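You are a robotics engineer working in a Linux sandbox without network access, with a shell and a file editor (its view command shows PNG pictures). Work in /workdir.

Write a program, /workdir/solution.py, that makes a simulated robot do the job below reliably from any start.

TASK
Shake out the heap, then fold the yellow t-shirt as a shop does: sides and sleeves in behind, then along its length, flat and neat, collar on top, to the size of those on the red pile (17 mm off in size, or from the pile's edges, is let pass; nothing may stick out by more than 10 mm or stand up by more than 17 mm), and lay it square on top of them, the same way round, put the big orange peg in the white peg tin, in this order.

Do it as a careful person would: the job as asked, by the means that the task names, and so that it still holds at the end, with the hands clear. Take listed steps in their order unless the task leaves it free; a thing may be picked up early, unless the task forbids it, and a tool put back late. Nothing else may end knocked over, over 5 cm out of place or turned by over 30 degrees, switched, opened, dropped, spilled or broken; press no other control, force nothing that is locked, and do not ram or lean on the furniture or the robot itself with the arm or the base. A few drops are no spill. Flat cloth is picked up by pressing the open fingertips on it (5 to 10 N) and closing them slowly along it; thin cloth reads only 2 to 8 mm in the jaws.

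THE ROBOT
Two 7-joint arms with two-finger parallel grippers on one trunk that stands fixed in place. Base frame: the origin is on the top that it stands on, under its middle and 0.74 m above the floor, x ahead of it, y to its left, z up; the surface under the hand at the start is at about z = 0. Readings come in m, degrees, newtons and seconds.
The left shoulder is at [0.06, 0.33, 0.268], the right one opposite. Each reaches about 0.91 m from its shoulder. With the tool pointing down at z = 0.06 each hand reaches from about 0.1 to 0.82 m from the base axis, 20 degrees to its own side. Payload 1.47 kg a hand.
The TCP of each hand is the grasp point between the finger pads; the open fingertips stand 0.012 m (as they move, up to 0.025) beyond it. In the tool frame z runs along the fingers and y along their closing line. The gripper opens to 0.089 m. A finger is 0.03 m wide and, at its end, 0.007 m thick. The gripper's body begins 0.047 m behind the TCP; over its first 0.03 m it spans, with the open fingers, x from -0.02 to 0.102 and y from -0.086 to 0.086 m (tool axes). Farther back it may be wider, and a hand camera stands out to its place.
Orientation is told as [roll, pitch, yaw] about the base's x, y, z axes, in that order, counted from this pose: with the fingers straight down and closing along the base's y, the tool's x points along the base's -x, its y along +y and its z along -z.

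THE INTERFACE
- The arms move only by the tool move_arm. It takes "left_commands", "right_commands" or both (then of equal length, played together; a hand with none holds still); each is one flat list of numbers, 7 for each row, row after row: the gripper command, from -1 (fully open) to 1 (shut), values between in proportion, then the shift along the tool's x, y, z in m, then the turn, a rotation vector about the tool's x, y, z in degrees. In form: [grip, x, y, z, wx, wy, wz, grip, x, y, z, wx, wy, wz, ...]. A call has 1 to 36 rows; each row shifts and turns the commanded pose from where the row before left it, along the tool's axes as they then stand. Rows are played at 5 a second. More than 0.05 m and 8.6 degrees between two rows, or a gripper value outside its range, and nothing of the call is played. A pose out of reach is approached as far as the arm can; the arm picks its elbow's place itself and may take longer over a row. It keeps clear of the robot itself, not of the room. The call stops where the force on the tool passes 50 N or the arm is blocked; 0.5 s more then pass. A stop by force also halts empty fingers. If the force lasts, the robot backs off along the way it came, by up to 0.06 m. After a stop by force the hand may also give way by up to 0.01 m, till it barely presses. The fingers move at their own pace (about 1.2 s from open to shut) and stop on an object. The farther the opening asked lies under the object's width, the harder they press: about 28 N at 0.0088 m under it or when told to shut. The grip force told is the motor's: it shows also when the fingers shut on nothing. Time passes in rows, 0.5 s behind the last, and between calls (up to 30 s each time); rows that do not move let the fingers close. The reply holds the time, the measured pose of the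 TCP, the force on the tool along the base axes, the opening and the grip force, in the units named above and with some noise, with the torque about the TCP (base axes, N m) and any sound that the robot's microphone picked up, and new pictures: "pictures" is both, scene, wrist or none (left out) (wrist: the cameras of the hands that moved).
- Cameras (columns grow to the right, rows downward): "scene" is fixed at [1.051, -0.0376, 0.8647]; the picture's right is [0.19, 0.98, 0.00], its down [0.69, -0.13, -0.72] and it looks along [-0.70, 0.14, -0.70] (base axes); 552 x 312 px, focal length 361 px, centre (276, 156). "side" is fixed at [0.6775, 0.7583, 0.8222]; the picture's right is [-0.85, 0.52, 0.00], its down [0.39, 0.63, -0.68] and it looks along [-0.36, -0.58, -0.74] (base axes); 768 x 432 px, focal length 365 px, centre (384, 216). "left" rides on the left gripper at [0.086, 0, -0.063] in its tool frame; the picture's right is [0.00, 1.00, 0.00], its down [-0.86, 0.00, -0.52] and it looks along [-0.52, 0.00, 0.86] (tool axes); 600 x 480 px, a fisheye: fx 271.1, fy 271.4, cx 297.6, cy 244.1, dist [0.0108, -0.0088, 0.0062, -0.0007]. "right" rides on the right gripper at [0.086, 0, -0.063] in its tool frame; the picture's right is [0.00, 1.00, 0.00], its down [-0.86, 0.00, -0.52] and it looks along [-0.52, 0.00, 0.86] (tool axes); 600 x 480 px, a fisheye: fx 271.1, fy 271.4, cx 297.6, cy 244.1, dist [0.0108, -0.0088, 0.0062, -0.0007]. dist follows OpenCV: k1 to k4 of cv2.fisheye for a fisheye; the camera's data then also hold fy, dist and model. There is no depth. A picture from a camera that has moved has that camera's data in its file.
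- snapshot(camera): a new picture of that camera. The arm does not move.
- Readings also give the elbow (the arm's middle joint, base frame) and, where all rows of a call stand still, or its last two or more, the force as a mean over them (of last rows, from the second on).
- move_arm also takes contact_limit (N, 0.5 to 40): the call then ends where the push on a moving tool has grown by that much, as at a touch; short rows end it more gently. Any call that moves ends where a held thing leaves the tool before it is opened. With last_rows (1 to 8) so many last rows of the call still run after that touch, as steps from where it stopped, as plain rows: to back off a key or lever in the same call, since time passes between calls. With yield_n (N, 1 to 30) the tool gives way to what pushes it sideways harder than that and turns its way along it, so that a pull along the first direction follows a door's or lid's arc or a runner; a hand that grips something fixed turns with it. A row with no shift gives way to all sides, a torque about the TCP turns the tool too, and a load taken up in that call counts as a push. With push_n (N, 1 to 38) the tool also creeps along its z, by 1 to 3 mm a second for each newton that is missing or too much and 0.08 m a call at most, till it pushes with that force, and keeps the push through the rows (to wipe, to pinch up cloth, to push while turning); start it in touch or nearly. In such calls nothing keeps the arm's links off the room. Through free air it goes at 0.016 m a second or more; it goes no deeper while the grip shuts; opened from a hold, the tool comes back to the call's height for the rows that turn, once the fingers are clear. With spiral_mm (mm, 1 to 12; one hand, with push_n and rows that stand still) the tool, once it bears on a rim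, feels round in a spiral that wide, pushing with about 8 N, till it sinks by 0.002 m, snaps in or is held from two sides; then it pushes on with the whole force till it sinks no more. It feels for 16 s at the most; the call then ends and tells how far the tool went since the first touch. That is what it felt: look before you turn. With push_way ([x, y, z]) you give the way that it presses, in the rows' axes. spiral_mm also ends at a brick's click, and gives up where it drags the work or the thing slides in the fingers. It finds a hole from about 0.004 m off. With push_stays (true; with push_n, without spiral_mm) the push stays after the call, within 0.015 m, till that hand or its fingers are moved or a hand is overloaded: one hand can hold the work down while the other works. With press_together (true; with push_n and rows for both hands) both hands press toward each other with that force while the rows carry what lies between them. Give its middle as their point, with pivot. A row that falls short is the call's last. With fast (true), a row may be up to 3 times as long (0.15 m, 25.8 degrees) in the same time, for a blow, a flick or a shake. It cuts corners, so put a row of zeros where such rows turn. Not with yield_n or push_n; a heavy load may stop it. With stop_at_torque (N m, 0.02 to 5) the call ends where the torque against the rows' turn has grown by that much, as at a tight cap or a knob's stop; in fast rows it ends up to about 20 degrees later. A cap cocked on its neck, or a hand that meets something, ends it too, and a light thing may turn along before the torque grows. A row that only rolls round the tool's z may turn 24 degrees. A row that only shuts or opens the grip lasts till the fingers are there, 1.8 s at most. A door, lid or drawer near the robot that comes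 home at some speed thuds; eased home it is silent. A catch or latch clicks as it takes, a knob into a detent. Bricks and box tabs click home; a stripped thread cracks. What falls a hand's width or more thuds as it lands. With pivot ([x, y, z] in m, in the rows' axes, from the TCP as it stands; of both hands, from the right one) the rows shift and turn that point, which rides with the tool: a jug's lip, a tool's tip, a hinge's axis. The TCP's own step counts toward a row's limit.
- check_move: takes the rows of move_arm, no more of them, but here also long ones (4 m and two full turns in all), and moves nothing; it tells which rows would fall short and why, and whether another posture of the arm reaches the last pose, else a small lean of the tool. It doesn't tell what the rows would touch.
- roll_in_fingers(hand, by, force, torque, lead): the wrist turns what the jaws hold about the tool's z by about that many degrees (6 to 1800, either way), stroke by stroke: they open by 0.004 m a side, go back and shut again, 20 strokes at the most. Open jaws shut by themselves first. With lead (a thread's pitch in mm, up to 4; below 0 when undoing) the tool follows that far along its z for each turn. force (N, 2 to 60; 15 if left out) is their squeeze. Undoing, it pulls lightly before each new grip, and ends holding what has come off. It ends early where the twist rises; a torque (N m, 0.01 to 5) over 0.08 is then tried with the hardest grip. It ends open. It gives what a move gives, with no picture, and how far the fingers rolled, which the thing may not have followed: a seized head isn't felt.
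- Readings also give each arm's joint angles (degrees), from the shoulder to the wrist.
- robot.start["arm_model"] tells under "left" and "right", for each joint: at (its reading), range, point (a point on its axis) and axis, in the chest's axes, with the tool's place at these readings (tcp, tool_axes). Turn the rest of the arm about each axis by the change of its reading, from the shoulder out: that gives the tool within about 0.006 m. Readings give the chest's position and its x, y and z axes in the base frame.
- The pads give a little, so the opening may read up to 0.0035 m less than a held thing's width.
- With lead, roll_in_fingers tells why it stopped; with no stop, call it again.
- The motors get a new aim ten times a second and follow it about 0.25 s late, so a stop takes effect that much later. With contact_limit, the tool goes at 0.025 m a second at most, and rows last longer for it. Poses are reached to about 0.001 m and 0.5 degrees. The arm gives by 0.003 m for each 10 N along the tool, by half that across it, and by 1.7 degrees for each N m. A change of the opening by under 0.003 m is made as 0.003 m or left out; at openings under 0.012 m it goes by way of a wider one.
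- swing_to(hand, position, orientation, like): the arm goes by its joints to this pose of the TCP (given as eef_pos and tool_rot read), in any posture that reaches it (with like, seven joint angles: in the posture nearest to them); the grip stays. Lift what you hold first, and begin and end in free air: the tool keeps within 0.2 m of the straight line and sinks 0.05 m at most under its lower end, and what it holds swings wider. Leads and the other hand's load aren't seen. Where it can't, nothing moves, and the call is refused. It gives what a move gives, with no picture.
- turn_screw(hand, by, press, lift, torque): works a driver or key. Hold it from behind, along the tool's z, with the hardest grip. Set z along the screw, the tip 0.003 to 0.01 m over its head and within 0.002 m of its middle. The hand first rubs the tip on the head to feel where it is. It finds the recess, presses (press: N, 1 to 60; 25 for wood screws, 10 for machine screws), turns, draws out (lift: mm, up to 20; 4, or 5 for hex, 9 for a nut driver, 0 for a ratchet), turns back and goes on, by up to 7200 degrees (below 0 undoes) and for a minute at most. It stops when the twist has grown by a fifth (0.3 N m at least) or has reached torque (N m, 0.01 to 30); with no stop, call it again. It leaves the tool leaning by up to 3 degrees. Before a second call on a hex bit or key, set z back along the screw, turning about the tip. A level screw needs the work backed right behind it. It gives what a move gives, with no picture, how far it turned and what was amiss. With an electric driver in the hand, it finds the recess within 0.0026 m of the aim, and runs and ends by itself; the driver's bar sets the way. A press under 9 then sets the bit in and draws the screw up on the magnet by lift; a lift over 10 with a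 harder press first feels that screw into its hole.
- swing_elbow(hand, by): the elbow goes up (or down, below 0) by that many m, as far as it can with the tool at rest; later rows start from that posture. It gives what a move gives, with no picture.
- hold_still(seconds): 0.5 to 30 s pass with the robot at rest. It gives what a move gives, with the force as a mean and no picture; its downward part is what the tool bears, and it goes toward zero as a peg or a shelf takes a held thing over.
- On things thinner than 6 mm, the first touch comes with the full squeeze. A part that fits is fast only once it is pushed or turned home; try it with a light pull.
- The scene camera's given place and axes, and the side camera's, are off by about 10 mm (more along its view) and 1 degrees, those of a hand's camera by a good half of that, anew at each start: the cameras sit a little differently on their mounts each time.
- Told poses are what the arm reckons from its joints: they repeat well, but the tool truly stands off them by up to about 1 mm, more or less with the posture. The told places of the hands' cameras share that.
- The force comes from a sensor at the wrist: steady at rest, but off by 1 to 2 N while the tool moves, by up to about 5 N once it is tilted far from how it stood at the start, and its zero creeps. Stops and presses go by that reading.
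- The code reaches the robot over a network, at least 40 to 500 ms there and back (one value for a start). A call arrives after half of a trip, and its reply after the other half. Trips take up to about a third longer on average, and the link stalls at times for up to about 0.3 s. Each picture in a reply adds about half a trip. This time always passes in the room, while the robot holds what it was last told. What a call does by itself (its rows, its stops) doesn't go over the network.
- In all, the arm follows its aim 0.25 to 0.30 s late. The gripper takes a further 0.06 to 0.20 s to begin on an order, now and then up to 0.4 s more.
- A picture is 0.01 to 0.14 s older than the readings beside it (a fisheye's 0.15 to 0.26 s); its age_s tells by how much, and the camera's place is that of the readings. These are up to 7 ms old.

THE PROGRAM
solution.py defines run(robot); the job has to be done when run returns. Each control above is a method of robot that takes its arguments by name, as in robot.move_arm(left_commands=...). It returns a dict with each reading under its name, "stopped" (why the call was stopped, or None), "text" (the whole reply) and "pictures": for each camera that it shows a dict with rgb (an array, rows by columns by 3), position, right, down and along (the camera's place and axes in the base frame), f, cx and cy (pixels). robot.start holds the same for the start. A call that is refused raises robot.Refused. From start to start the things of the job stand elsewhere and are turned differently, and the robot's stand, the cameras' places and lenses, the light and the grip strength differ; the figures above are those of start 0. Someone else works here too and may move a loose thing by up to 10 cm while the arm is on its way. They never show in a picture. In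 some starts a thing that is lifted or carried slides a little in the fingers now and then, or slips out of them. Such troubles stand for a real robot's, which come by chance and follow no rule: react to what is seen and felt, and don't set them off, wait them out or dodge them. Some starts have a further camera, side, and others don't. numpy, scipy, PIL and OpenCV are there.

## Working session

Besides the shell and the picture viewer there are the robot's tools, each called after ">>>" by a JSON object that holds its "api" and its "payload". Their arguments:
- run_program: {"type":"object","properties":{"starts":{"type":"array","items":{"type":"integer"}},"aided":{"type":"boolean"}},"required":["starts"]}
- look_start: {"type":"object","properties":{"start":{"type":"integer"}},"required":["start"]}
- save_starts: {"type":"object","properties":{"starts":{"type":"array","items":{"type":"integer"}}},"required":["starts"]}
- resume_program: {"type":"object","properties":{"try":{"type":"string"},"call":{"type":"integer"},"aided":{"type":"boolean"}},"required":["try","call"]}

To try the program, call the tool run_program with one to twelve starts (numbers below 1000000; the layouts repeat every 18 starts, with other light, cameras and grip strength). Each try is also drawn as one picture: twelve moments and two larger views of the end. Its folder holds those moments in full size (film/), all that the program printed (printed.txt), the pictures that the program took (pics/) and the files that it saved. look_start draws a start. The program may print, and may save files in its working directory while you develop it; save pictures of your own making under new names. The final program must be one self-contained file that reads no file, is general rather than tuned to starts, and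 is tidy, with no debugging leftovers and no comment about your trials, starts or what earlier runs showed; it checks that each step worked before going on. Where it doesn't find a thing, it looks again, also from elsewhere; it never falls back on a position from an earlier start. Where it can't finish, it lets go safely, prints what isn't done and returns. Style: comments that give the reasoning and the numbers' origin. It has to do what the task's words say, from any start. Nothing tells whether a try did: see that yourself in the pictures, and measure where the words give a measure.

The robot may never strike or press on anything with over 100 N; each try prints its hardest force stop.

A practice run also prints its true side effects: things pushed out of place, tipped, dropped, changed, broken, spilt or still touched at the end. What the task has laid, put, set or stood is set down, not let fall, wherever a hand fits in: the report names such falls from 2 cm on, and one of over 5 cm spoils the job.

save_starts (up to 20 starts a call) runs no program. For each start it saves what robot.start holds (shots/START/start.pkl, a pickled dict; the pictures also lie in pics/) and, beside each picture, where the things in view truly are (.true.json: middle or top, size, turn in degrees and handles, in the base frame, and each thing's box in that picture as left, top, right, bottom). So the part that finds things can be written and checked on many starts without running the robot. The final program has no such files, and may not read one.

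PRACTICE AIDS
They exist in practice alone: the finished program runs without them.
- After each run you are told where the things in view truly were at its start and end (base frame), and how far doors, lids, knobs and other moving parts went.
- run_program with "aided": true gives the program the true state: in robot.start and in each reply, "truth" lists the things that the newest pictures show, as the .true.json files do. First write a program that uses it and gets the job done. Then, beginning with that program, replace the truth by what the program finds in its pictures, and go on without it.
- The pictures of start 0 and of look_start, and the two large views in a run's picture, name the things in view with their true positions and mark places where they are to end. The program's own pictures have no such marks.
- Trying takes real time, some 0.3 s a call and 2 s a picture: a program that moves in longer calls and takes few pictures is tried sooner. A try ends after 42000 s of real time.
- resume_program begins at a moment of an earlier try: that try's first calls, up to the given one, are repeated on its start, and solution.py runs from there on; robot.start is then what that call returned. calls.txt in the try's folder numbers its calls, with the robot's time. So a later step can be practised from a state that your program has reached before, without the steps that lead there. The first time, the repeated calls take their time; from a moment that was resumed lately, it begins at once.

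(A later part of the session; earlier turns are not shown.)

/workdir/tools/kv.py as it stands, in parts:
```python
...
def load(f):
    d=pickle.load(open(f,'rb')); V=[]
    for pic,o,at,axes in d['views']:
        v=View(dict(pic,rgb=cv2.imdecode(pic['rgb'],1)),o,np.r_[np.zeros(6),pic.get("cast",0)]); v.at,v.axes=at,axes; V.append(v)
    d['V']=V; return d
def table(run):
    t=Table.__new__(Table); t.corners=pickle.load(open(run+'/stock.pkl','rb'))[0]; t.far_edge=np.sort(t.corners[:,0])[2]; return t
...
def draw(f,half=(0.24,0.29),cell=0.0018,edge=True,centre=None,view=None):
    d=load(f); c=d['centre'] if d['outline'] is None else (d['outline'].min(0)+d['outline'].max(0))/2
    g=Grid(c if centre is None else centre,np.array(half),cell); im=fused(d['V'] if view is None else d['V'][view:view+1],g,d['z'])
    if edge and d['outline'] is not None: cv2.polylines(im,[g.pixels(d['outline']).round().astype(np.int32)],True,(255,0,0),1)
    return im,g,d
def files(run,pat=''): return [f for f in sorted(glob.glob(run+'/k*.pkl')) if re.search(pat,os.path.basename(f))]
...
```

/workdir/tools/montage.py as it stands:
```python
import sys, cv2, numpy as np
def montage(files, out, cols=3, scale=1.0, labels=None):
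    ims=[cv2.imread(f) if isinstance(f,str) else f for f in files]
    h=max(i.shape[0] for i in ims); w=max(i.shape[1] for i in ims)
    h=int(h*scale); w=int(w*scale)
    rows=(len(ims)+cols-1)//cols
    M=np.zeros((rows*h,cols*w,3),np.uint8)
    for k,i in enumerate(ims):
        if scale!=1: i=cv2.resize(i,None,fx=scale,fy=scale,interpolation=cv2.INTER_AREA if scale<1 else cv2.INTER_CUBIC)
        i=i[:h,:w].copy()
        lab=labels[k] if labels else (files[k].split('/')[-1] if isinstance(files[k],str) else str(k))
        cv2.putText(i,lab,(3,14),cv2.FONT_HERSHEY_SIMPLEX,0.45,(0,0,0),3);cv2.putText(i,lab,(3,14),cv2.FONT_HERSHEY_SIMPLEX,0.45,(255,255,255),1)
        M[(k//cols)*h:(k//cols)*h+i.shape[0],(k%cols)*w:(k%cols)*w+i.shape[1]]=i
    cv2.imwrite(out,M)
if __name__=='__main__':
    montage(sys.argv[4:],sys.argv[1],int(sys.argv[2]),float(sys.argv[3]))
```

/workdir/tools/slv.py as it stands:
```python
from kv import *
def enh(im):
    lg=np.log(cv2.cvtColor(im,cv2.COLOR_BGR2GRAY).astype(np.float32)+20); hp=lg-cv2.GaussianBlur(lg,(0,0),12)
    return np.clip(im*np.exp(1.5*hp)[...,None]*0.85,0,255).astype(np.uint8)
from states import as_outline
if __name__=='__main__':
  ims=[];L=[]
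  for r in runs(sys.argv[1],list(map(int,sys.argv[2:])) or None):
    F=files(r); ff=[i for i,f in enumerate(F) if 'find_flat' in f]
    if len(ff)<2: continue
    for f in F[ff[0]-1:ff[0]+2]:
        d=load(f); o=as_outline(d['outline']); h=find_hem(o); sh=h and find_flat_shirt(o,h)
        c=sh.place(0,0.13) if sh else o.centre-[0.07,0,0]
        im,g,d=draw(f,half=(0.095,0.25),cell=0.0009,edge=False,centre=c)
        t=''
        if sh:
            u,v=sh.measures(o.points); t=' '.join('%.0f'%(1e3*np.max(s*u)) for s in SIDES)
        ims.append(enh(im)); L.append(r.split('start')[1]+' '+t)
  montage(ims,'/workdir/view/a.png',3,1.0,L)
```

>>> {"api": "run_program", "payload": {"starts": [343,346,348,349,351,352,353,354,355,357,358,359]}}

```text
start 343: the program ran to its end; ended at 437 s after 176 calls; force stops 0; side effects: none; picture: runs/029_start343/film.png
truly, at the start (base frame, m): yellow t-shirt middle [0.581, 0.581, 0.032], its own corners (two of the hem, then the upper outer ends) [[0.502, 0.572, 0.001], [0.574, 0.585, 0.001], [0.635, 0.485, 0.001], [0.522, 0.655, 0.001]], the middle of its top edge [0.666, 0.563, 0.005], 20% lying open; big orange peg middle [0.297, -0.254, 0.008], turned -26.0 degrees; white peg tin top [0.372, -0.382, 0.004], turned -163.0 degrees; folded red t-shirt middle [0.329, 0.52, 0.031], turned -66.0 degrees; folded red t-shirt middle [0.321, 0.523, 0.01], turned -68.0 degrees
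truly, at the end (base frame, m): yellow t-shirt middle [0.311, 0.512, 0.053], its own corners (two of the hem, then the upper outer ends) [[0.376, 0.586, 0.051], [0.399, 0.527, 0.06], [0.318, 0.544, 0.065], [0.29, 0.556, 0.051]], the middle of its top edge [0.412, 0.55, 0.045], 28% lying open; big orange peg middle [0.372, -0.381, 0.011], turned -90.0 degrees; white peg tin top [0.372, -0.382, 0.004], turned -163.0 degrees; white peg tin middle [0.372, -0.382, 0.03], turned -73.0 degrees; teal swim shorts middle [0.595, -0.371, 0.031], its own corners (two of the hem, then the upper outer ends) [[0.552, -0.339, 0.001], [0.581, -0.451, 0.001], [0.628, -0.413, 0.004], [0.649, -0.379, 0.001]], the middle of its top edge [0.705, -0.394, 0.02], 24% lying open; folded red t-shirt middle [0.321, 0.514, 0.031], turned -63.0 degrees; folded red t-shirt middle [0.309, 0.512, 0.01], turned -64.0 degrees
Trying again, since stopped in row 7 (right hand): the held thing left the tool; the commanded pose is now the measured one.

start 346: the program ran to its end; ended at 506 s after 200 calls; force stops 0; side effects: none; picture: runs/029_start346/film.png
truly, at the start (base frame, m): yellow t-shirt middle [0.595, 0.464, 0.032], its own corners (two of the hem, then the upper outer ends) [[0.517, 0.479, 0.001], [0.59, 0.469, 0.001], [0.619, 0.356, 0.001], [0.561, 0.552, 0.001]], the middle of its top edge [0.671, 0.422, 0.005], 20% lying open; big orange peg middle [0.309, -0.285, 0.008], turned -2.0 degrees; white peg tin top [0.42, -0.354, 0.004], turned -151.0 degrees; folded red t-shirt middle [0.304, 0.53, 0.031], turned -102.0 degrees; folded red t-shirt middle [0.299, 0.537, 0.01], turned -105.0 degrees; white peg tin middle [0.42, -0.354, 0.03], turned -61.0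 degrees
truly, at the end (base frame, m): yellow t-shirt middle [0.287, 0.529, 0.052], its own corners (two of the hem, then the upper outer ends) [[0.371, 0.534, 0.055], [0.357, 0.498, 0.052], [0.318, 0.515, 0.056], [0.353, 0.516, 0.054]], the middle of its top edge [0.4, 0.508, 0.043], 30% lying open; big orange peg middle [0.421, -0.351, 0.012], turned -90.0 degrees; white peg tin top [0.42, -0.355, 0.004], turned -150.0 degrees; white peg tin middle [0.42, -0.355, 0.03], turned -60.0 degrees; teal swim shorts middle [0.595, -0.371, 0.031], its own corners (two of the hem, then the upper outer ends) [[0.552, -0.339, 0.001], [0.581, -0.451, 0.001], [0.628, -0.413, 0.004], [0.649, -0.379, 0.001]], the middle of its top edge [0.705, -0.394, 0.02], 24% lying open; folded red t-shirt middle [0.296, 0.528, 0.031], turned -101.0 degrees; folded red t-shirt middle [0.299, 0.531, 0.01], turned -100.0 degrees

start 348: the program ran to its end; ended at 390 s after 159 calls; force stops 0; side effects: none; picture: runs/029_start348/film.png
truly, at the start (base frame, m): yellow t-shirt middle [0.579, 0.568, 0.032], its own corners (two of the hem, then the upper outer ends) [[0.5, 0.558, 0.001], [0.572, 0.571, 0.001], [0.635, 0.473, 0.001], [0.519, 0.641, 0.001]], the middle of its top edge [0.664, 0.551, 0.005], 21% lying open; big orange peg middle [0.312, -0.164, 0.008], turned -1.0 degrees; white peg tin top [0.39, -0.268, 0.004], turned 177.0 degrees; folded red t-shirt middle [0.359, 0.661, 0.031], turned -92.0 degrees; folded red t-shirt middle [0.353, 0.667, 0.01], turned -95.0 degrees; teal swim shorts middle [0.595, -0.271, 0.031], its own corners (two of the hem, then the upper outer ends) [[0.552, -0.239, 0.001], [0.581, -0.351, 0.001], [0.628, -0.313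, 0.004], [0.649, -0.279, 0.001]], the middle of its top edge [0.705, -0.294, 0.02], 24% lying open; white peg tin middle [0.39, -0.268, 0.03], turned -93.0 degrees
truly, at the end (base frame, m): yellow t-shirt middle [0.348, 0.665, 0.054], its own corners (two of the hem, then the upper outer ends) [[0.429, 0.708, 0.05], [0.41, 0.659, 0.052], [0.381, 0.621, 0.055], [0.401, 0.621, 0.065]], the middle of its top edge [0.466, 0.662, 0.043], 28% lying open; big orange peg middle [0.39, -0.266, 0.012], turned -91.0 degrees; white peg tin top [0.39, -0.268, 0.004], turned 177.0 degrees; white peg tin middle [0.39, -0.268, 0.03], turned -93.0 degrees; teal swim shorts middle [0.595, -0.271, 0.031], its own corners (two of the hem, then the upper outer ends) [[0.552, -0.239, 0.001], [0.581, -0.351, 0.001], [0.628, -0.313, 0.004], [0.649, -0.279, 0.001]], the middle of its top edge [0.705, -0.294, 0.02], 24% lying open; folded red t-shirt middle [0.361, 0.667, 0.031], turned -90.0 degrees; folded red t-shirt middle [0.355, 0.671, 0.01], turned -90.0 degrees

start 349: the program ran to its end; ended at 1452 s after 542 calls; force stops 1, the hardest at 50 N; side effects: none; picture: runs/029_start349/film.png
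truly, at the start (base frame, m): yellow t-shirt middle [0.564, 0.561, 0.032], its own corners (two of the hem, then the upper outer ends) [[0.485, 0.558, 0.001], [0.557, 0.565, 0.001], [0.612, 0.462, 0.001], [0.511, 0.639, 0.001]], the middle of its top edge [0.648, 0.537, 0.005], 21% lying open; big orange peg middle [0.259, -0.231, 0.008], turned 14.0 degrees; white peg tin top [0.331, -0.358, 0.004], turned -178.0 degrees; folded red t-shirt middle [0.291, 0.521, 0.031], turned -82.0 degrees; white peg tin middle [0.331, -0.358, 0.03], turned -88.0 degrees; folded red t-shirt middle [0.284, 0.526, 0.01], turned -85.0 degrees; teal swim shorts middle [0.545, -0.37, 0.031], its own corners (two of the hem, then the upper outer ends) [[0.502, -0.339, 0.001], [0.532, -0.451, 0.001], [0.578, -0.412, 0.004], [0.599, -0.378, 0.001]], the middle of its top edge [0.655, -0.394, 0.02], 24% lying open
truly, at the end (base frame, m): yellow t-shirt middle [0.297, 0.525, 0.053], its own corners (two of the hem, then the upper outer ends) [[0.368, 0.574, 0.05], [0.39, 0.507, 0.051], [0.351, 0.578, 0.063], [0.287, 0.572, 0.05]], the middle of its top edge [0.412, 0.544, 0.043], 29% lying open; big orange peg middle [0.299, -0.306, 0.007], turned 9.0 degrees; white peg tin top [0.332, -0.358, 0.004], turned -178.0 degrees; white peg tin middle [0.332, -0.358, 0.03], turned -88.0 degrees; teal swim shorts middle [0.545, -0.37, 0.031], its own corners (two of the hem, then the upper outer ends) [[0.502, -0.339, 0.001], [0.532, -0.451, 0.001], [0.578, -0.412, 0.004], [0.599, -0.378, 0.001]], the middle of its top edge [0.655, -0.394, 0.02], 24% lying open; folded red t-shirt middle [0.308, 0.523, 0.031], turned -80.0 degrees; folded red t-shirt middle [0.303, 0.527, 0.01], turned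 -80.0 degrees
Giving up, since a part of the shirt sticks out.
Giving up, since stopped in row 3 (right hand): the force on the tool passed its limit at 50 N (the readings are from after the stop); the commanded pose is now the measured one.
Trying again, since stopped in row 13 (right hand): the held thing left the tool; the commanded pose is now the measured one.
Trying again, since a finger came down on something.
Trying again, since a finger came down on something.
Giving up, since a finger came down on something.
Not done: putting the peg in its tin.

start 351: the program ran to its end; ended at 504 s after 218 calls; force stops 0; side effects: none; picture: runs/029_start351/film.png
truly, at the start (base frame, m): yellow t-shirt middle [0.605, 0.409, 0.032], its own corners (two of the hem, then the upper outer ends) [[0.526, 0.404, 0.001], [0.598, 0.413, 0.001], [0.655, 0.311, 0.001], [0.55, 0.486, 0.001]], the middle of its top edge [0.689, 0.387, 0.005], 21% lying open; big orange peg middle [0.301, -0.406, 0.008], turned -10.0 degrees; white peg tin top [0.366, -0.536, 0.004], turned 156.0 degrees; white peg tin middle [0.366, -0.536, 0.03], turned -114.0 degrees; teal swim shorts middle [0.595, -0.521, 0.031], its own corners (two of the hem, then the upper outer ends) [[0.552, -0.489, 0.001], [0.581, -0.601, 0.001], [0.628, -0.563, 0.004], [0.648, -0.529, 0.001]], the middle of its top edge [0.705, -0.544, 0.02], 24% lying open; folded red t-shirt middle [0.294, 0.398, 0.031], turned -77.0 degrees
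truly, at the end (base frame, m): yellow t-shirt middle [0.283, 0.392, 0.053], its own corners (two of the hem, then the upper outer ends) [[0.345, 0.435, 0.066], [0.364, 0.396, 0.058], [0.325, 0.345, 0.057], [0.34, 0.379, 0.066]], the middle of its top edge [0.378, 0.442, 0.043], 28% lying open; big orange peg middle [0.365, -0.537, 0.012], turned -88.0 degrees; white peg tin top [0.365, -0.537, 0.004], turned 155.0 degrees; white peg tin middle [0.365, -0.537, 0.03], turned -115.0 degrees; folded red t-shirt middle [0.291, 0.399, 0.031], turned -73.0 degrees; folded red t-shirt middle [0.284, 0.399, 0.01], turned -75.0 degrees; teal swim shorts middle [0.595, -0.521, 0.031], its own corners (two of the hem, then the upper outer ends) [[0.552, -0.489, 0.001], [0.581, -0.601, 0.001], [0.628, -0.563, 0.004], [0.648, -0.529, 0.001]], the middle of its top edge [0.705, -0.544, 0.02], 24% lying open
Trying again, since a hand fell short of its place.

start 352: the program ran to its end; ended at 780 s after 310 calls; force stops 0; side effects: none; picture: runs/029_start352/film.png
truly, at the start (base frame, m): yellow t-shirt middle [0.442, 0.66, 0.032], its own corners (two of the hem, then the upper outer ends) [[0.364, 0.646, 0.001], [0.435, 0.663, 0.001], [0.503, 0.569, 0.001], [0.378, 0.73, 0.001]], the middle of its top edge [0.528, 0.648, 0.005], 20% lying open; big orange peg middle [0.155, -0.18, 0.008], turned -3.0 degrees; white peg tin top [0.266, -0.276, 0.004], turned 161.0 degrees; orange hand towel middle [0.69, 0.252, 0.573], its own corners [[0.686, 0.401, 0.428], [0.672, 0.108, 0.423], [0.693, 0.104, 0.432], [0.698, 0.401, 0.427]], 5% lying open; teal swim shorts middle [0.445, -0.27, 0.031], its own corners (two of the hem, then the upper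 outer ends) [[0.402, -0.239, 0.001], [0.431, -0.351, 0.001], [0.478, -0.313, 0.004], [0.499, -0.278, 0.001]], the middle of its top edge [0.555, -0.294, 0.02], 24% lying open
truly, at the end (base frame, m): yellow t-shirt middle [0.313, 0.105, 0.007], its own corners (two of the hem, then the upper outer ends) [[0.529, 0.151, 0.022], [0.525, 0.099, 0.014], [0.21, 0.154, 0.018], [0.215, 0.052, 0.014]], the middle of its top edge [0.118, 0.097, 0.002], 50% lying open; big orange peg middle [0.267, -0.275, 0.012], turned -90.0 degrees; white peg tin top [0.267, -0.275, 0.004], turned 161.0 degrees; white peg tin middle [0.267, -0.275, 0.03], turned -109.0 degrees; teal swim shorts middle [0.445, -0.27, 0.031], its own corners (two of the hem, then the upper outer ends) [[0.402, -0.239, 0.001], [0.431, -0.351, 0.001], [0.478, -0.313, 0.004], [0.499, -0.278, 0.001]], the middle of its top edge [0.555, -0.294, 0.02], 24% lying open; folded red t-shirt middle [0.168, 0.646, 0.031], turned -90.0 degrees; folded red t-shirt middle [0.162, 0.651, 0.01], turned -93.0 degrees
Giving up, since a hand fell short of its place.
Giving up, since the shirt is not folded neatly.
Giving up, since a hand fell short of its place.
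Giving up, since stopped in row 4 (left hand): the arm was blocked (arm near the robot's body); the commanded pose is now the measured one.
Not done: folding the shirt onto the pile.

start 353: the program ran to its end; ended at 382 s after 163 calls; force stops 0; side effects: none; picture: runs/029_start353/film.png
truly, at the start (base frame, m): yellow t-shirt middle [0.585, 0.316, 0.032], its own corners (two of the hem, then the upper outer ends) [[0.507, 0.331, 0.001], [0.579, 0.321, 0.001], [0.61, 0.209, 0.001], [0.55, 0.404, 0.001]], the middle of its top edge [0.661, 0.274, 0.005], 21% lying open; big orange peg middle [0.298, -0.511, 0.008], turned -9.0 degrees; white peg tin top [0.368, -0.626, 0.004], turned 142.0 degrees; folded red t-shirt middle [0.345, 0.264, 0.031], turned -94.0 degrees; folded red t-shirt middle [0.339, 0.27, 0.01], turned -96.0 degrees; white peg tin middle [0.368, -0.626, 0.03], turned -128.0 degrees
truly, at the end (base frame, m): yellow t-shirt middle [0.342, 0.268, 0.053], its own corners (two of the hem, then the upper outer ends) [[0.428, 0.29, 0.053], [0.422, 0.251, 0.056], [0.372, 0.212, 0.055], [0.38, 0.273, 0.047]], the middle of its top edge [0.457, 0.269, 0.043], 29% lying open; big orange peg middle [0.371, -0.625, 0.012], turned -88.0 degrees; white peg tin top [0.369, -0.626, 0.004], turned 142.0 degrees; white peg tin middle [0.369, -0.626, 0.03], turned -128.0 degrees; folded red t-shirt middle [0.352, 0.273, 0.031], turned -93.0 degrees; folded red t-shirt middle [0.346, 0.276, 0.01], turned -93.0 degrees; teal swim shorts middle [0.595, -0.62, 0.031], its own corners (two of the hem, then the upper outer ends) [[0.552, -0.589, 0.001], [0.582, -0.701, 0.001], [0.628, -0.662, 0.004], [0.649, -0.628, 0.001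]], the middle of its top edge [0.705, -0.644, 0.02], 24% lying open

start 354: the program ran to its end; ended at 423 s after 171 calls; force stops 0; side effects: none; picture: runs/029_start354/film.png
truly, at the start (base frame, m): yellow t-shirt middle [0.559, 0.18, 0.032], its own corners (two of the hem, then the upper outer ends) [[0.48, 0.173, 0.001], [0.552, 0.184, 0.001], [0.612, 0.084, 0.001], [0.501, 0.255, 0.001]], the middle of its top edge [0.643, 0.161, 0.005], 21% lying open; big orange peg middle [0.26, -0.538, 0.008], turned -23.0 degrees; white peg tin top [0.298, -0.67, 0.004], turned -124.0 degrees; folded red t-shirt middle [0.301, 0.196, 0.031], turned -77.0 degrees; folded red t-shirt middle [0.293, 0.2, 0.01], turned -79.0 degrees; orange hand towel middle [0.79, -0.147, 0.573], its own corners [[0.786, 0.002, 0.428], [0.772, -0.292, 0.423], [0.793, -0.296, 0.432], [0.798, 0.001, 0.427]], 5% lying open; white peg tin middle [0.298, -0.67, 0.03], turned -34.0 degrees
truly, at the end (base frame, m): yellow t-shirt middle [0.304, 0.206, 0.054], its own corners (two of the hem, then the upper outer ends) [[0.376, 0.237, 0.055], [0.375, 0.215, 0.051], [0.368, 0.152, 0.053], [0.368, 0.191, 0.062]], the middle of its top edge [0.414, 0.245, 0.043], 28% lying open; big orange peg middle [0.297, -0.666, 0.012], turned -93.0 degrees; white peg tin top [0.297, -0.67, 0.004], turned -124.0 degrees; white peg tin middle [0.297, -0.67, 0.03], turned -34.0 degrees; folded red t-shirt middle [0.315, 0.211, 0.031], turned -76.0 degrees; folded red t-shirt middle [0.307, 0.211, 0.01], turned -77.0 degrees; teal swim shorts middle [0.545, -0.67, 0.031], its own corners (two of the hem, then the upper outer ends) [[0.502, -0.639, 0.001], [0.532, -0.751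, 0.001], [0.578, -0.712, 0.004], [0.599, -0.678, 0.001]], the middle of its top edge [0.655, -0.694, 0.02], 24% lying open

start 355: the program ran to its end; ended at 536 s after 195 calls; force stops 0; side effects: none; picture: runs/029_start355/film.png
truly, at the start (base frame, m): yellow t-shirt middle [0.541, 0.175, 0.032], its own corners (two of the hem, then the upper outer ends) [[0.462, 0.185, 0.001], [0.535, 0.179, 0.001], [0.57, 0.068, 0.001], [0.502, 0.261, 0.001]], the middle of its top edge [0.619, 0.136, 0.005], 21% lying open; big orange peg middle [0.248, -0.556, 0.008], turned 19.0 degrees; white peg tin top [0.295, -0.683, 0.004], turned -70.0 degrees; white peg tin middle [0.295, -0.683, 0.03], turned 20.0 degrees; folded red t-shirt middle [0.29, 0.216, 0.031], turned -102.0 degrees; folded red t-shirt middle [0.286, 0.223, 0.01], turned -104.0 degrees
truly, at the end (base frame, m): yellow t-shirt middle [0.271, 0.223, 0.053], its own corners (two of the hem, then the upper outer ends) [[0.357, 0.232, 0.055], [0.353, 0.176, 0.049], [0.311, 0.264, 0.059], [0.317, 0.247, 0.049]], the middle of its top edge [0.386, 0.212, 0.043], 29% lying open; big orange peg middle [0.295, -0.678, 0.012], turned -90.0 degrees; white peg tin top [0.295, -0.683, 0.004], turned -70.0 degrees; white peg tin middle [0.295, -0.683, 0.03], turned 20.0 degrees; folded red t-shirt middle [0.285, 0.216, 0.031], turned -97.0 degrees; folded red t-shirt middle [0.285, 0.219, 0.01], turned -98.0 degrees; teal swim shorts middle [0.545, -0.67, 0.031], its own corners (two of the hem, then the upper outer ends) [[0.502, -0.639, 0.001], [0.532, -0.751, 0.001], [0.578, -0.712, 0.004], [0.599, -0.678, 0.001]], the middle of its top edge [0.655, -0.694, 0.02], 24%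 lying open
Trying again, since the peg is not in the hand.

start 357: the program ran to its end; ended at 398 s after 153 calls; force stops 0; side effects: none; picture: runs/029_start357/film.png
truly, at the start (base frame, m): yellow t-shirt middle [0.616, 0.438, 0.032], its own corners (two of the hem, then the upper outer ends) [[0.537, 0.434, 0.001], [0.609, 0.442, 0.001], [0.665, 0.339, 0.001], [0.561, 0.515, 0.001]], the middle of its top edge [0.7, 0.415, 0.005], 21% lying open; big orange peg middle [0.292, -0.411, 0.008], turned -15.0 degrees; white peg tin top [0.344, -0.507, 0.004], turned -157.0 degrees; folded red t-shirt middle [0.294, 0.375, 0.031], turned -84.0 degrees; folded red t-shirt middle [0.287, 0.38, 0.01], turned -86.0 degrees; white peg tin middle [0.344, -0.507, 0.03], turned -67.0 degrees; teal swim shorts middle [0.595, -0.521, 0.031], its own corners (two of the hem, then the upper outer ends) [[0.552, -0.489, 0.001], [0.581, -0.601, 0.001], [0.628, -0.563, 0.004], [0.648, -0.529, 0.001]], the middle of its top edge [0.705, -0.544, 0.02], 24% lying open
truly, at the end (base frame, m): yellow t-shirt middle [0.285, 0.376, 0.053], its own corners (two of the hem, then the upper outer ends) [[0.368, 0.423, 0.05], [0.369, 0.36, 0.051], [0.295, 0.335, 0.054], [0.334, 0.344, 0.06]], the middle of its top edge [0.395, 0.408, 0.043], 28% lying open; big orange peg middle [0.346, -0.504, 0.012], turned -88.0 degrees; white peg tin top [0.345, -0.508, 0.004], turned -157.0 degrees; white peg tin middle [0.345, -0.508, 0.03], turned -67.0 degrees; folded red t-shirt middle [0.295, 0.378, 0.031], turned -80.0 degrees; folded red t-shirt middle [0.288, 0.38, 0.01], turned -82.0 degrees; teal swim shorts middle [0.595, -0.521, 0.031], its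 own corners (two of the hem, then the upper outer ends) [[0.552, -0.489, 0.001], [0.581, -0.601, 0.001], [0.628, -0.563, 0.004], [0.648, -0.529, 0.001]], the middle of its top edge [0.705, -0.544, 0.02], 24% lying open

start 358: the program ran to its end; ended at 354 s after 150 calls; force stops 0; side effects: none; picture: runs/029_start358/film.png
truly, at the start (base frame, m): yellow t-shirt middle [0.605, 0.315, 0.032], its own corners (two of the hem, then the upper outer ends) [[0.527, 0.329, 0.001], [0.599, 0.32, 0.001], [0.631, 0.208, 0.001], [0.569, 0.402, 0.001]], the middle of its top edge [0.682, 0.274, 0.005], 21% lying open; big orange peg middle [0.296, -0.533, 0.008], turned -4.0 degrees; white peg tin top [0.433, -0.628, 0.004], turned -176.0 degrees; folded red t-shirt middle [0.318, 0.299, 0.031], turned -89.0 degrees; white peg tin middle [0.433, -0.628, 0.03], turned -86.0 degrees; folded red t-shirt middle [0.311, 0.305, 0.01], turned -91.0 degrees; teal swim shorts middle [0.595, -0.621, 0.031], its own corners (two of the hem, then the upper outer ends) [[0.552, -0.589, 0.001], [0.581, -0.701, 0.001], [0.628, -0.663, 0.004], [0.648, -0.629, 0.001]], the middle of its top edge [0.705, -0.644, 0.02], 24% lying open
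truly, at the end (base frame, m): yellow t-shirt middle [0.314, 0.307, 0.053], its own corners (two of the hem, then the upper outer ends) [[0.393, 0.335, 0.058], [0.406, 0.294, 0.052], [0.329, 0.323, 0.064], [0.31, 0.358, 0.051]], the middle of its top edge [0.425, 0.309, 0.043], 27% lying open; big orange peg middle [0.434, -0.624, 0.012], turned -90.0 degrees; white peg tin top [0.433, -0.628, 0.004], turned -176.0 degrees; white peg tin middle [0.433, -0.628, 0.03], turned -86.0 degrees; folded red t-shirt middle [0.323, 0.304, 0.031], turned -86.0 degrees; teal swim shorts middle [0.595, -0.621, 0.031], its own corners (two of the hem, then the upper outer ends) [[0.552, -0.589, 0.001], [0.581, -0.701, 0.001], [0.628, -0.663, 0.004], [0.648, -0.629, 0.001]], the middle of its top edge [0.705, -0.644, 0.02], 24% lying open; folded red t-shirt middle [0.318, 0.307, 0.01], turned -87.0 degrees

start 359: the program ran to its end; ended at 415 s after 180 calls; force stops 0; side effects: none; picture: runs/029_start359/film.png
truly, at the start (base frame, m): yellow t-shirt middle [0.557, 0.663, 0.032], its own corners (two of the hem, then the upper outer ends) [[0.479, 0.651, 0.001], [0.55, 0.666, 0.001], [0.616, 0.57, 0.001], [0.495, 0.734, 0.001]], the middle of its top edge [0.643, 0.649, 0.005], 20% lying open; big orange peg middle [0.257, -0.135, 0.008], turned -9.0 degrees; white peg tin top [0.315, -0.302, 0.004], turned -172.0 degrees; folded red t-shirt middle [0.289, 0.621, 0.031], turned -61.0 degrees; folded red t-shirt middle [0.281, 0.623, 0.01], turned -64.0 degrees
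truly, at the end (base frame, m): yellow t-shirt middle [0.274, 0.608, 0.054], its own corners (two of the hem, then the upper outer ends) [[0.319, 0.706, 0.046], [0.335, 0.631, 0.05], [0.311, 0.594, 0.059], [0.341, 0.614, 0.064]], the middle of its top edge [0.373, 0.664, 0.043], 29% lying open; big orange peg middle [0.314, -0.303, 0.012], turned -93.0 degrees; white peg tin top [0.315, -0.302, 0.004], turned -172.0 degrees; white peg tin middle [0.315, -0.302, 0.03], turned -82.0 degrees; teal swim shorts middle [0.545, -0.271, 0.031], its own corners (two of the hem, then the upper outer ends) [[0.502, -0.239, 0.001], [0.531, -0.351, 0.001], [0.578, -0.313, 0.004], [0.599, -0.278, 0.001]], the middle of its top edge [0.655, -0.294, 0.02], 24% lying open; folded red t-shirt middle [0.282, 0.614, 0.031], turned -59.0 degrees; folded red t-shirt middle [0.269, 0.612, 0.01], turned -59.0 degrees
```

```bash
cd /workdir; ls runs/029_start352 | head -20; ls runs/029_start352/pics | wc -l; head -c 3000 runs/029_start352/calls.txt; echo; cat runs/029_start352/printed.txt | head -30; cat tools/pure.py
```

```text
calls.txt
film
film.png
pics
printed.txt
solution.py
170
1 6.5 s swing_to
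2 9.9 s swing_to
3 11.3 s move_arm
4 14.3 s move_arm
5 18.0 s move_arm
6 21.5 s move_arm
7 26.0 s move_arm
8 34.0 s move_arm
9 37.2 s move_arm
10 39.0 s move_arm
11 41.1 s swing_to
12 42.7 s swing_to
13 44.8 s move_arm
14 46.5 s move_arm
15 48.3 s move_arm
16 50.3 s move_arm
17 52.3 s move_arm
18 54.3 s move_arm
19 56.3 s move_arm
20 58.2 s move_arm
21 60.0 s move_arm
22 61.8 s move_arm
23 63.5 s move_arm
24 65.0 s move_arm
25 66.6 s move_arm
26 68.2 s move_arm
27 69.8 s move_arm
28 72.1 s move_arm
29 74.8 s move_arm
30 77.0 s move_arm
31 80.3 s move_arm
32 84.5 s move_arm
33 86.3 s swing_to
34 87.8 s swing_to
35 90.7 s move_arm
36 93.5 s move_arm
37 96.3 s move_arm
38 98.5 s move_arm
39 101.4 s move_arm
40 104.8 s move_arm
41 108.2 s move_arm
42 110.3 s swing_to
43 112.7 s move_arm
44 114.9 s move_arm
45 116.9 s move_arm
46 118.7 s move_arm
47 120.5 s move_arm
48 123.3 s move_arm
49 125.9 s move_arm
50 129.7 s move_arm
51 132.8 s move_arm
52 134.5 s swing_to
53 135.8 s swing_to
54 138.7 s move_arm
55 141.5 s move_arm
56 144.3 s move_arm
57 146.3 s move_arm
58 148.1 s move_arm
59 152.2 s move_arm
60 154.8 s move_arm
61 157.6 s move_arm
62 160.4 s move_arm
63 162.4 s move_arm
64 165.0 s move_arm
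65 169.1 s move_arm
66 170.8 s swing_to
67 173.4 s move_arm
68 176.6 s move_arm
69 179.0 s move_arm
70 182.2 s move_arm
71 185.1 s move_arm
72 187.4 s move_arm
73 190.8 s move_arm
74 193.9 s move_arm
75 196.5 s move_arm
76 198.9 s move_arm
77 202.2 s move_arm
78 205.2 s move_arm
79 207.5 s move_arm
80 211.7 s move_arm
81 213.2 s swing_to
82 216.2 s move_arm
83 220.7 s move_arm
84 221.7 s move_arm
85 224.9 s move_arm
86 227.3 s move_arm
87 229.4 s move_arm
88 231.6 s move_arm
89 233.7 s move_arm
90 235.1 s move_arm
91 236.5 s move_arm
92 239.0 s move_arm
93 242.4 s move_arm
94 244.2 s move_arm
95 246.1 s swing_to
96 250.8 s swing_to
97 253.6 s move_arm
98 255.5 s swing_to
99 257.1 s swing_to
100 259.7 s move_arm
101 261.9 s move_arm
102 264.1 s move_arm
103 266.3 s move_arm
104 269.0 s move_arm
105 270.8 s move_arm
106 272.6 s move_arm
107 274.2 s move_arm
108 275.8 s move_arm
109 277.4 s move_arm
110 279.5 s move_arm
111 281.5 s move_arm
112 283.5 s move_arm
113 286.1 s move_arm
114 289.5 s move_arm
115 291.3 s swing_to
116 294.7 s move_arm
117 297.0 s move_arm
118 299.0 s move_arm
119 300.9 s move_arm
120 303.0 s move_arm
121 304.6 s move_arm
122 306.1 s move_arm
123 307.8 s move_arm
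124 309.4 s move_arm
125 311.1 s move_arm
126 313.3 s move_arm
127 315.5 s move_arm
128 317.5 s move_arm
129 320.1 s move_arm
130 324.3 s move_arm
131 326.2 s swing_to
132 328.6 s move_arm
133 331.0 s move_arm
134 333.4 s move_arm
135 335.4 s move_arm
136 337.4 s move_arm
137 339.4 s move_arm
138 342.2 s move_arm
139 345.6 s move_arm
140 349.1 s move_arm
141 351.3 s swing_to
142 353.7 s move_arm
143 355.9 s move_arm
144 358.1 s move_arm
145 360.0 s move_arm
146 361.8 s move_arm
147 364.6 s move_arm
148 367.2 s move_arm
149 370.6 s move_arm
150 373.0 s move_ar
Giving up, since a hand fell short of its place.
Giving up, since the shirt is not folded neatly.
Giving up, since a hand fell short of its place.
Giving up, since stopped in row 4 (left hand): the arm was blocked (arm near the robot's body); the commanded pose is now the measured one.
Not done: folding the shirt onto the pile.
"""pure.py batch [starts]: rebuild kNN pkl + stock.pkl from the pics of a run without dev logging"""
from kv import *
import json, job
def pic(f):
    d=json.load(open(f[:-4]+'.json')); d['rgb']=cv2.imread(f)[...,::-1].copy(); return d
for r in runs(sys.argv[1],list(map(int,sys.argv[2:])) or None):
    F=sorted(f for f in glob.glob(r+'/pics/*.png') if re.search(r'\d+_(left|right).png',f) and '/000_' not in f)
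    it=[(int(os.path.basename(f)[:3]),'left' if 'left' in os.path.basename(f) else 'right',f) for f in F]
    j=Job.__new__(Job); j.errors={h:np.zeros(7) for h in BOTH}; j.last_seen={}
    j.take_stock([[View(pic(it[2*k+i][2]),OPEN,np.zeros(7)) for i in (0,1)] for k in range(5)])
    pickle.dump((j.table.corners,j.errors,j.lane),open(r+'/stock.pkl','wb'))
    it=it[10:]; k=0; K=0; hist=[]
    for f in glob.glob(r+'/k*.pkl'): os.remove(f)
    while k<len(it):
        grp=it[k:k+2] if k+1<len(it) and it[k+1][0]-it[k][0]<=(2 if it[k][1]==it[k+1][1]=="left" else 1) else it[k:k+1]; k+=len(grp)
        V=[View(pic(f),OPEN,j.errors[h]) for _,h,f in grp]
        c=np.mean([v.at+v.axes[:,2]*(v.at[2]/-v.axes[2,2]) for v in V],axis=0)
        if len(V)==2 and grp[0][1]!=grp[1][1]: c=flat((V[0].at+V[1].at)/2)
        g=Grid(c,np.array([.36,.42]),.0015); tag='v'; z=0.004; o=None
        near=lambda O:[x for x in O if np.linalg.norm(flat(x.centre-c))<.16]
        Y=near(j.table.patches(V,g,0.004,yellow,.008,beyond=-.004)); R=near(j.table.patches(V,g,PILE_TOP-.005,red,.008,beyond=.01))
        if R and not Y: tag,z,o='red',PILE_TOP-.005,R[0]
        else:
            Y2=near(j.table.patches(V,g,PILE_TOP+.012,yellow,.008,beyond=.01))
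            if Y2 and Y2[0].area<.06 and (not Y or Y2[0].area>Y[0].area*0.93) and 'pile' in j.last_seen and j.last_seen.get('folded'): pass
            if Y:
                o=Y[0]; tag='shirt'
                _,_,l,w=o.box()
                if l<.31 and w<.27 and o.area>.033:
                    z=PILE_TOP+.012 if hist[-2:]==['red','packet'] or hist[-1]=='laid' else .012; tag='packet' if z<.02 else 'laid'
                    o=near(j.table.patches(V,g,z,yellow,.008,beyond=.01))[0]
        K+=1; hist.append(tag)
        pickle.dump(dict(tag=tag,n=grp[0][0],z=z,views=[(dict(v.picture,rgb=cv2.imencode('.jpg',v.rgb,[1,96])[1]),v.opening,v.at,v.axes) for v in V],centre=c[:2],outline=None if o is None else o.points),open(r+'/k%02d_%s.pkl'%(K,tag),'wb'))
    print(r.split('start')[1],'lane %.3f'%j.lane,' '.join(os.path.basename(f)[4:-4][:3] for f in files(r)),flush=True)
```

View /workdir/runs/029_start352/film.png

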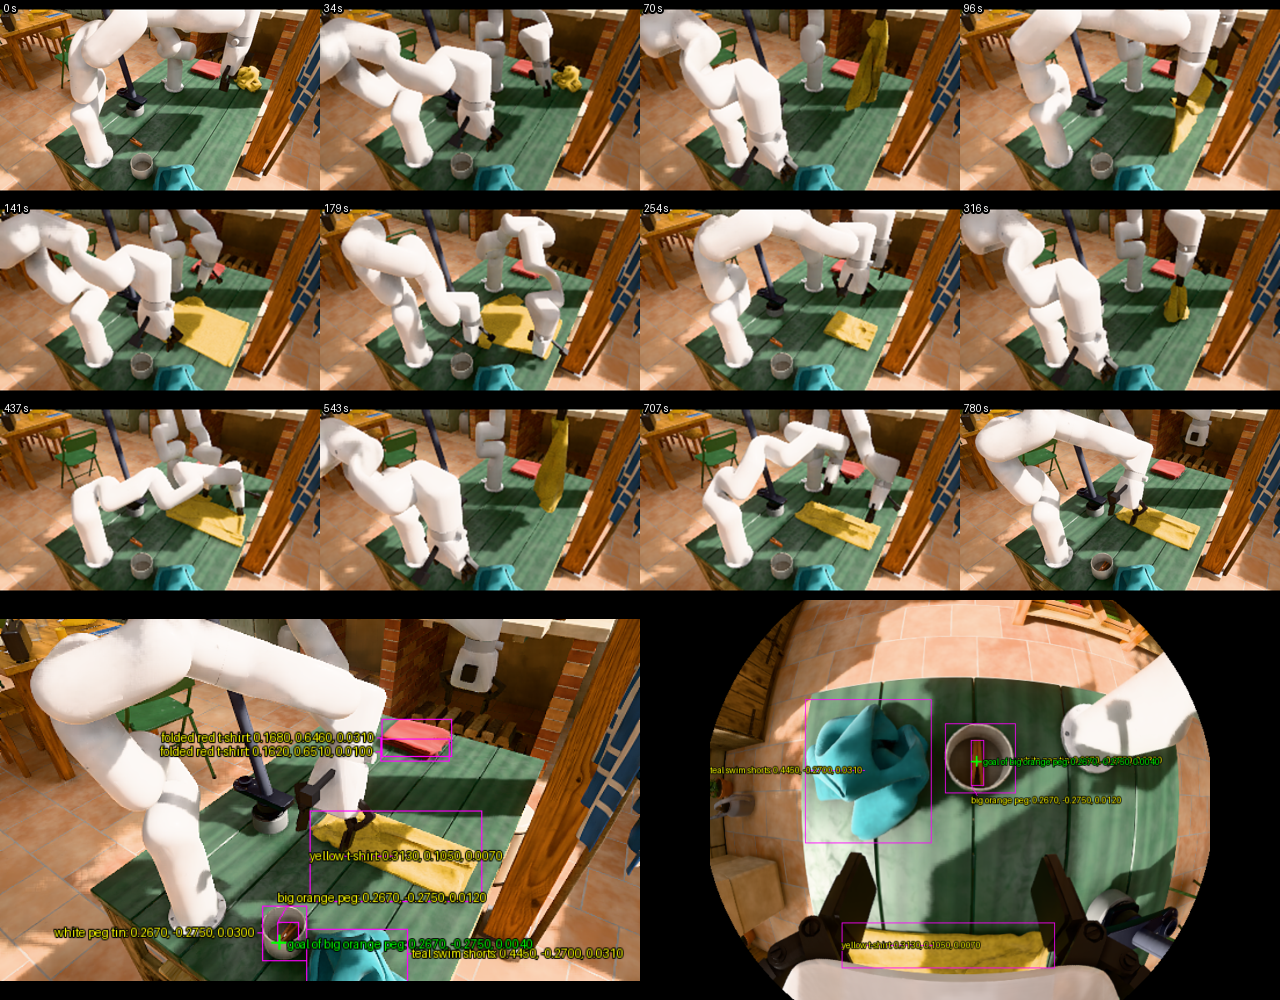

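```bash
cd /workdir/tools; timeout 570 python3 pure.py 029 352 349 351 343 355 346
```

```text
352 lane 0.100 red shi shi shi shi shi shi shi shi red pac lai shi shi shi shi shi shi shi pac red pac lai shi shi shi shi shi shi shi shi shi v v v v v
349 lane 0.005 red shi shi shi shi shi shi shi shi pac red red red red pac lai lai lai lai shi red red red shi shi shi shi shi shi shi shi shi shi shi shi shi shi shi shi shi red shi shi shi shi shi shi shi shi pac red red pac lai lai lai lai v pac v v v v v v v v v v v v v v
351 lane 0.000 red shi shi shi shi shi shi shi shi pac red red pac lai lai lai lai v v v v pac v v v v v v v v v v v pac pac v v v v pac v pac v v v v v v v v
343 lane 0.025 red shi shi shi shi shi shi shi shi pac red red pac lai lai lai lai lai v v v v v v v v v v
355 lane -0.155 red shi shi shi shi shi shi shi shi shi pac red red red pac lai lai lai lai lai lai v v v v v v v v
346 lane 0.000 red shi shi shi shi shi shi shi shi shi pac red red red pac lai lai lai lai lai lai lai v v v v v
```

```bash
cd /workdir/tools; timeout 570 python3 pure.py 029 348 353 354 357 358 359; cat ../runs/029_start352/pics/$(ls ../runs/029_start352/pics | grep json | sed -n 30p)
```

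```text
348 lane 0.120 red shi shi shi shi shi shi shi shi pac red red pac lai lai lai lai v v v v v v
353 lane -0.095 red shi shi shi shi shi shi shi shi shi pac red red pac lai lai lai lai lai v v v v v
354 lane -0.165 red shi shi shi shi shi shi shi shi shi pac red red red pac lai lai lai lai v v v v v
357 lane 0.000 red shi shi shi shi shi shi shi shi pac red red pac lai lai lai lai v v v v v
358 lane -0.055 red shi shi shi shi shi shi shi shi pac red red pac lai lai lai lai v v v v v
359 lane 0.145 red shi shi shi shi shi shi shi shi pac red red pac lai lai lai lai lai lai v v v v v
{"position": [0.3253, -0.104, 0.348], "right": [-1.0, 0.001, -0.004], "down": [-0.0012, 0.8564, 0.5163], "along": [0.004, 0.5163, -0.8564], "f": 271.1, "cx": 297.6, "cy": 244.1, "fy": 271.4, "dist": [0.0108, -0.0088, 0.0062, -0.0007], "model": "fisheye", "age_s": 0.198}
```

```bash
cd /workdir/tools; python3 - <<'E'
from kv import *
from slv import enh
r='/workdir/runs/029_start352'
ims=[];L=[]
for f in files(r):
    d=load(f)
    if d['outline'] is None or 'red' in f: continue
    im,g,_=draw(f,half=(0.27,0.29),cell=0.0027,centre=np.array([0.34,0.10]))
    ims.append(enh(im)); L.append('%s n%d x%.3f'%(os.path.basename(f)[1:7],d['n'],d['outline'][:,0].min()))
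print(len(ims), table(r).far_edge)
montage(ims,'/workdir/view/a.png',7,1.0,L)
E
grep -n "" ../runs/029_start352/calls.txt | sed -n '150,310p' | awk '{printf "%s %s %s | ", $1,$2,substr($4,1,5)}' | sed 's/[0-9]*://g'
```

```text
29 0.5859999656677246
150 373.0 move_ | 151 374.4 swing | 152 377.3 move_ | 153 380.1 move_ | 154 382.9 move_ | 155 385.0 move_ | 156 386.9 move_ | 157 391.0 move_ | 158 392.9 move_ | 159 395.8 move_ | 160 398.6 move_ | 161 400.7 move_ | 162 402.5 move_ | 163 405.9 move_ | 164 407.8 swing | 165 410.6 move_ | 166 413.2 move_ | 167 415.6 move_ | 168 418.8 move_ | 169 421.3 move_ | 170 423.7 move_ | 171 427.1 move_ | 172 428.6 swing | 173 431.4 move_ | 174 434.4 move_ | 175 437.0 move_ | 176 440.0 move_ | 177 442.7 move_ | 178 445.1 move_ | 179 449.2 move_ | 180 451.4 swing | 181 454.5 move_ | 182 456.9 move_ | 183 459.9 move_ | 184 462.9 move_ | 185 465.9 move_ | 186 469.1 move_ | 187 471.6 swing | 188 473.0 move_ | 189 476.2 move_ | 190 479.2 move_ | 191 480.9 move_ | 192 484.5 move_ | 193 488.4 move_ | 194 490.4 move_ | 195 492.4 move_ | 196 494.4 move_ | 197 497.3 move_ | 198 499.1 move_ | 199 500.8 move_ | 200 502.4 move_ | 201 504.9 move_ | 202 506.5 move_ | 203 508.1 move_ | 204 511.0 move_ | 205 513.0 move_ | 206 515.2 move_ | 207 517.8 move_ | 208 521.9 move_ | 209 525.6 move_ | 210 527.9 move_ | 211 530.0 move_ | 212 532.3 move_ | 213 534.3 move_ | 214 535.9 move_ | 215 538.2 move_ | 216 539.8 move_ | 217 541.4 move_ | 218 543.0 move_ | 219 545.9 move_ | 220 548.0 move_ | 221 550.1 move_ | 222 552.5 move_ | 223 556.6 move_ | 224 558.6 swing | 225 561.2 move_ | 226 563.6 move_ | 227 565.8 move_ | 228 568.8 move_ | 229 571.6 move_ | 230 574.0 move_ | 231 577.5 move_ | 232 580.9 move_ | 233 585.0 move_ | 234 588.2 move_ | 235 590.8 move_ | 236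 593.9 move_ | 237 596.1 move_ | 238 598.3 move_ | 239 600.6 move_ | 240 603.4 move_ | 241 606.8 move_ | 242 610.2 move_ | 243 612.0 swing | 244 614.7 move_ | 245 616.9 move_ | 246 619.0 move_ | 247 621.0 move_ | 248 622.9 move_ | 249 625.8 move_ | 250 628.4 move_ | 251 632.2 move_ | 252 635.3 move_ | 253 636.8 swing | 254 639.7 move_ | 255 642.5 move_ | 256 645.5 move_ | 257 647.5 move_ | 258 649.3 move_ | 259 653.5 move_ | 260 655.4 move_ | 261 658.2 move_ | 262 661.0 move_ | 263 663.1 move_ | 264 665.0 move_ | 265 668.5 move_ | 266 670.1 swing | 267 673.0 move_ | 268 675.9 move_ | 269 678.4 move_ | 270 681.5 move_ | 271 684.7 move_ | 272 686.4 move_ | 273 690.6 move_ | 274 692.9 swing | 275 695.5 move_ | 276 698.1 move_ | 277 700.5 move_ | 278 703.7 move_ | 279 706.6 move_ | 280 709.0 move_ | 281 712.4 move_ | 282 714.1 swing | 283 717.0 move_ | 284 720.6 move_ | 285 721.9 move_ | 286 722.9 move_ | 287 724.5 move_ | 288 725.9 move_ | 289 728.5 move_ | 290 729.9 move_ | 291 731.9 move_ | 292 734.7 move_ | 293 736.5 move_ | 294 739.0 move_ | 295 741.8 swing | 296 746.2 swing | 297 747.9 move_ | 298 749.7 move_ | 299 751.0 swing | 300 754.6 move_ | 301 756.3 move_ | 302 760.1 move_ | 303 762.7 move_ | 304 766.1 move_ | 305 768.0 move_ | 306 771.7 move_ | 307 774.3 move_ | 308 776.1 move_ | 309 777.9 move_ | 310 779.6 move_ | 
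```

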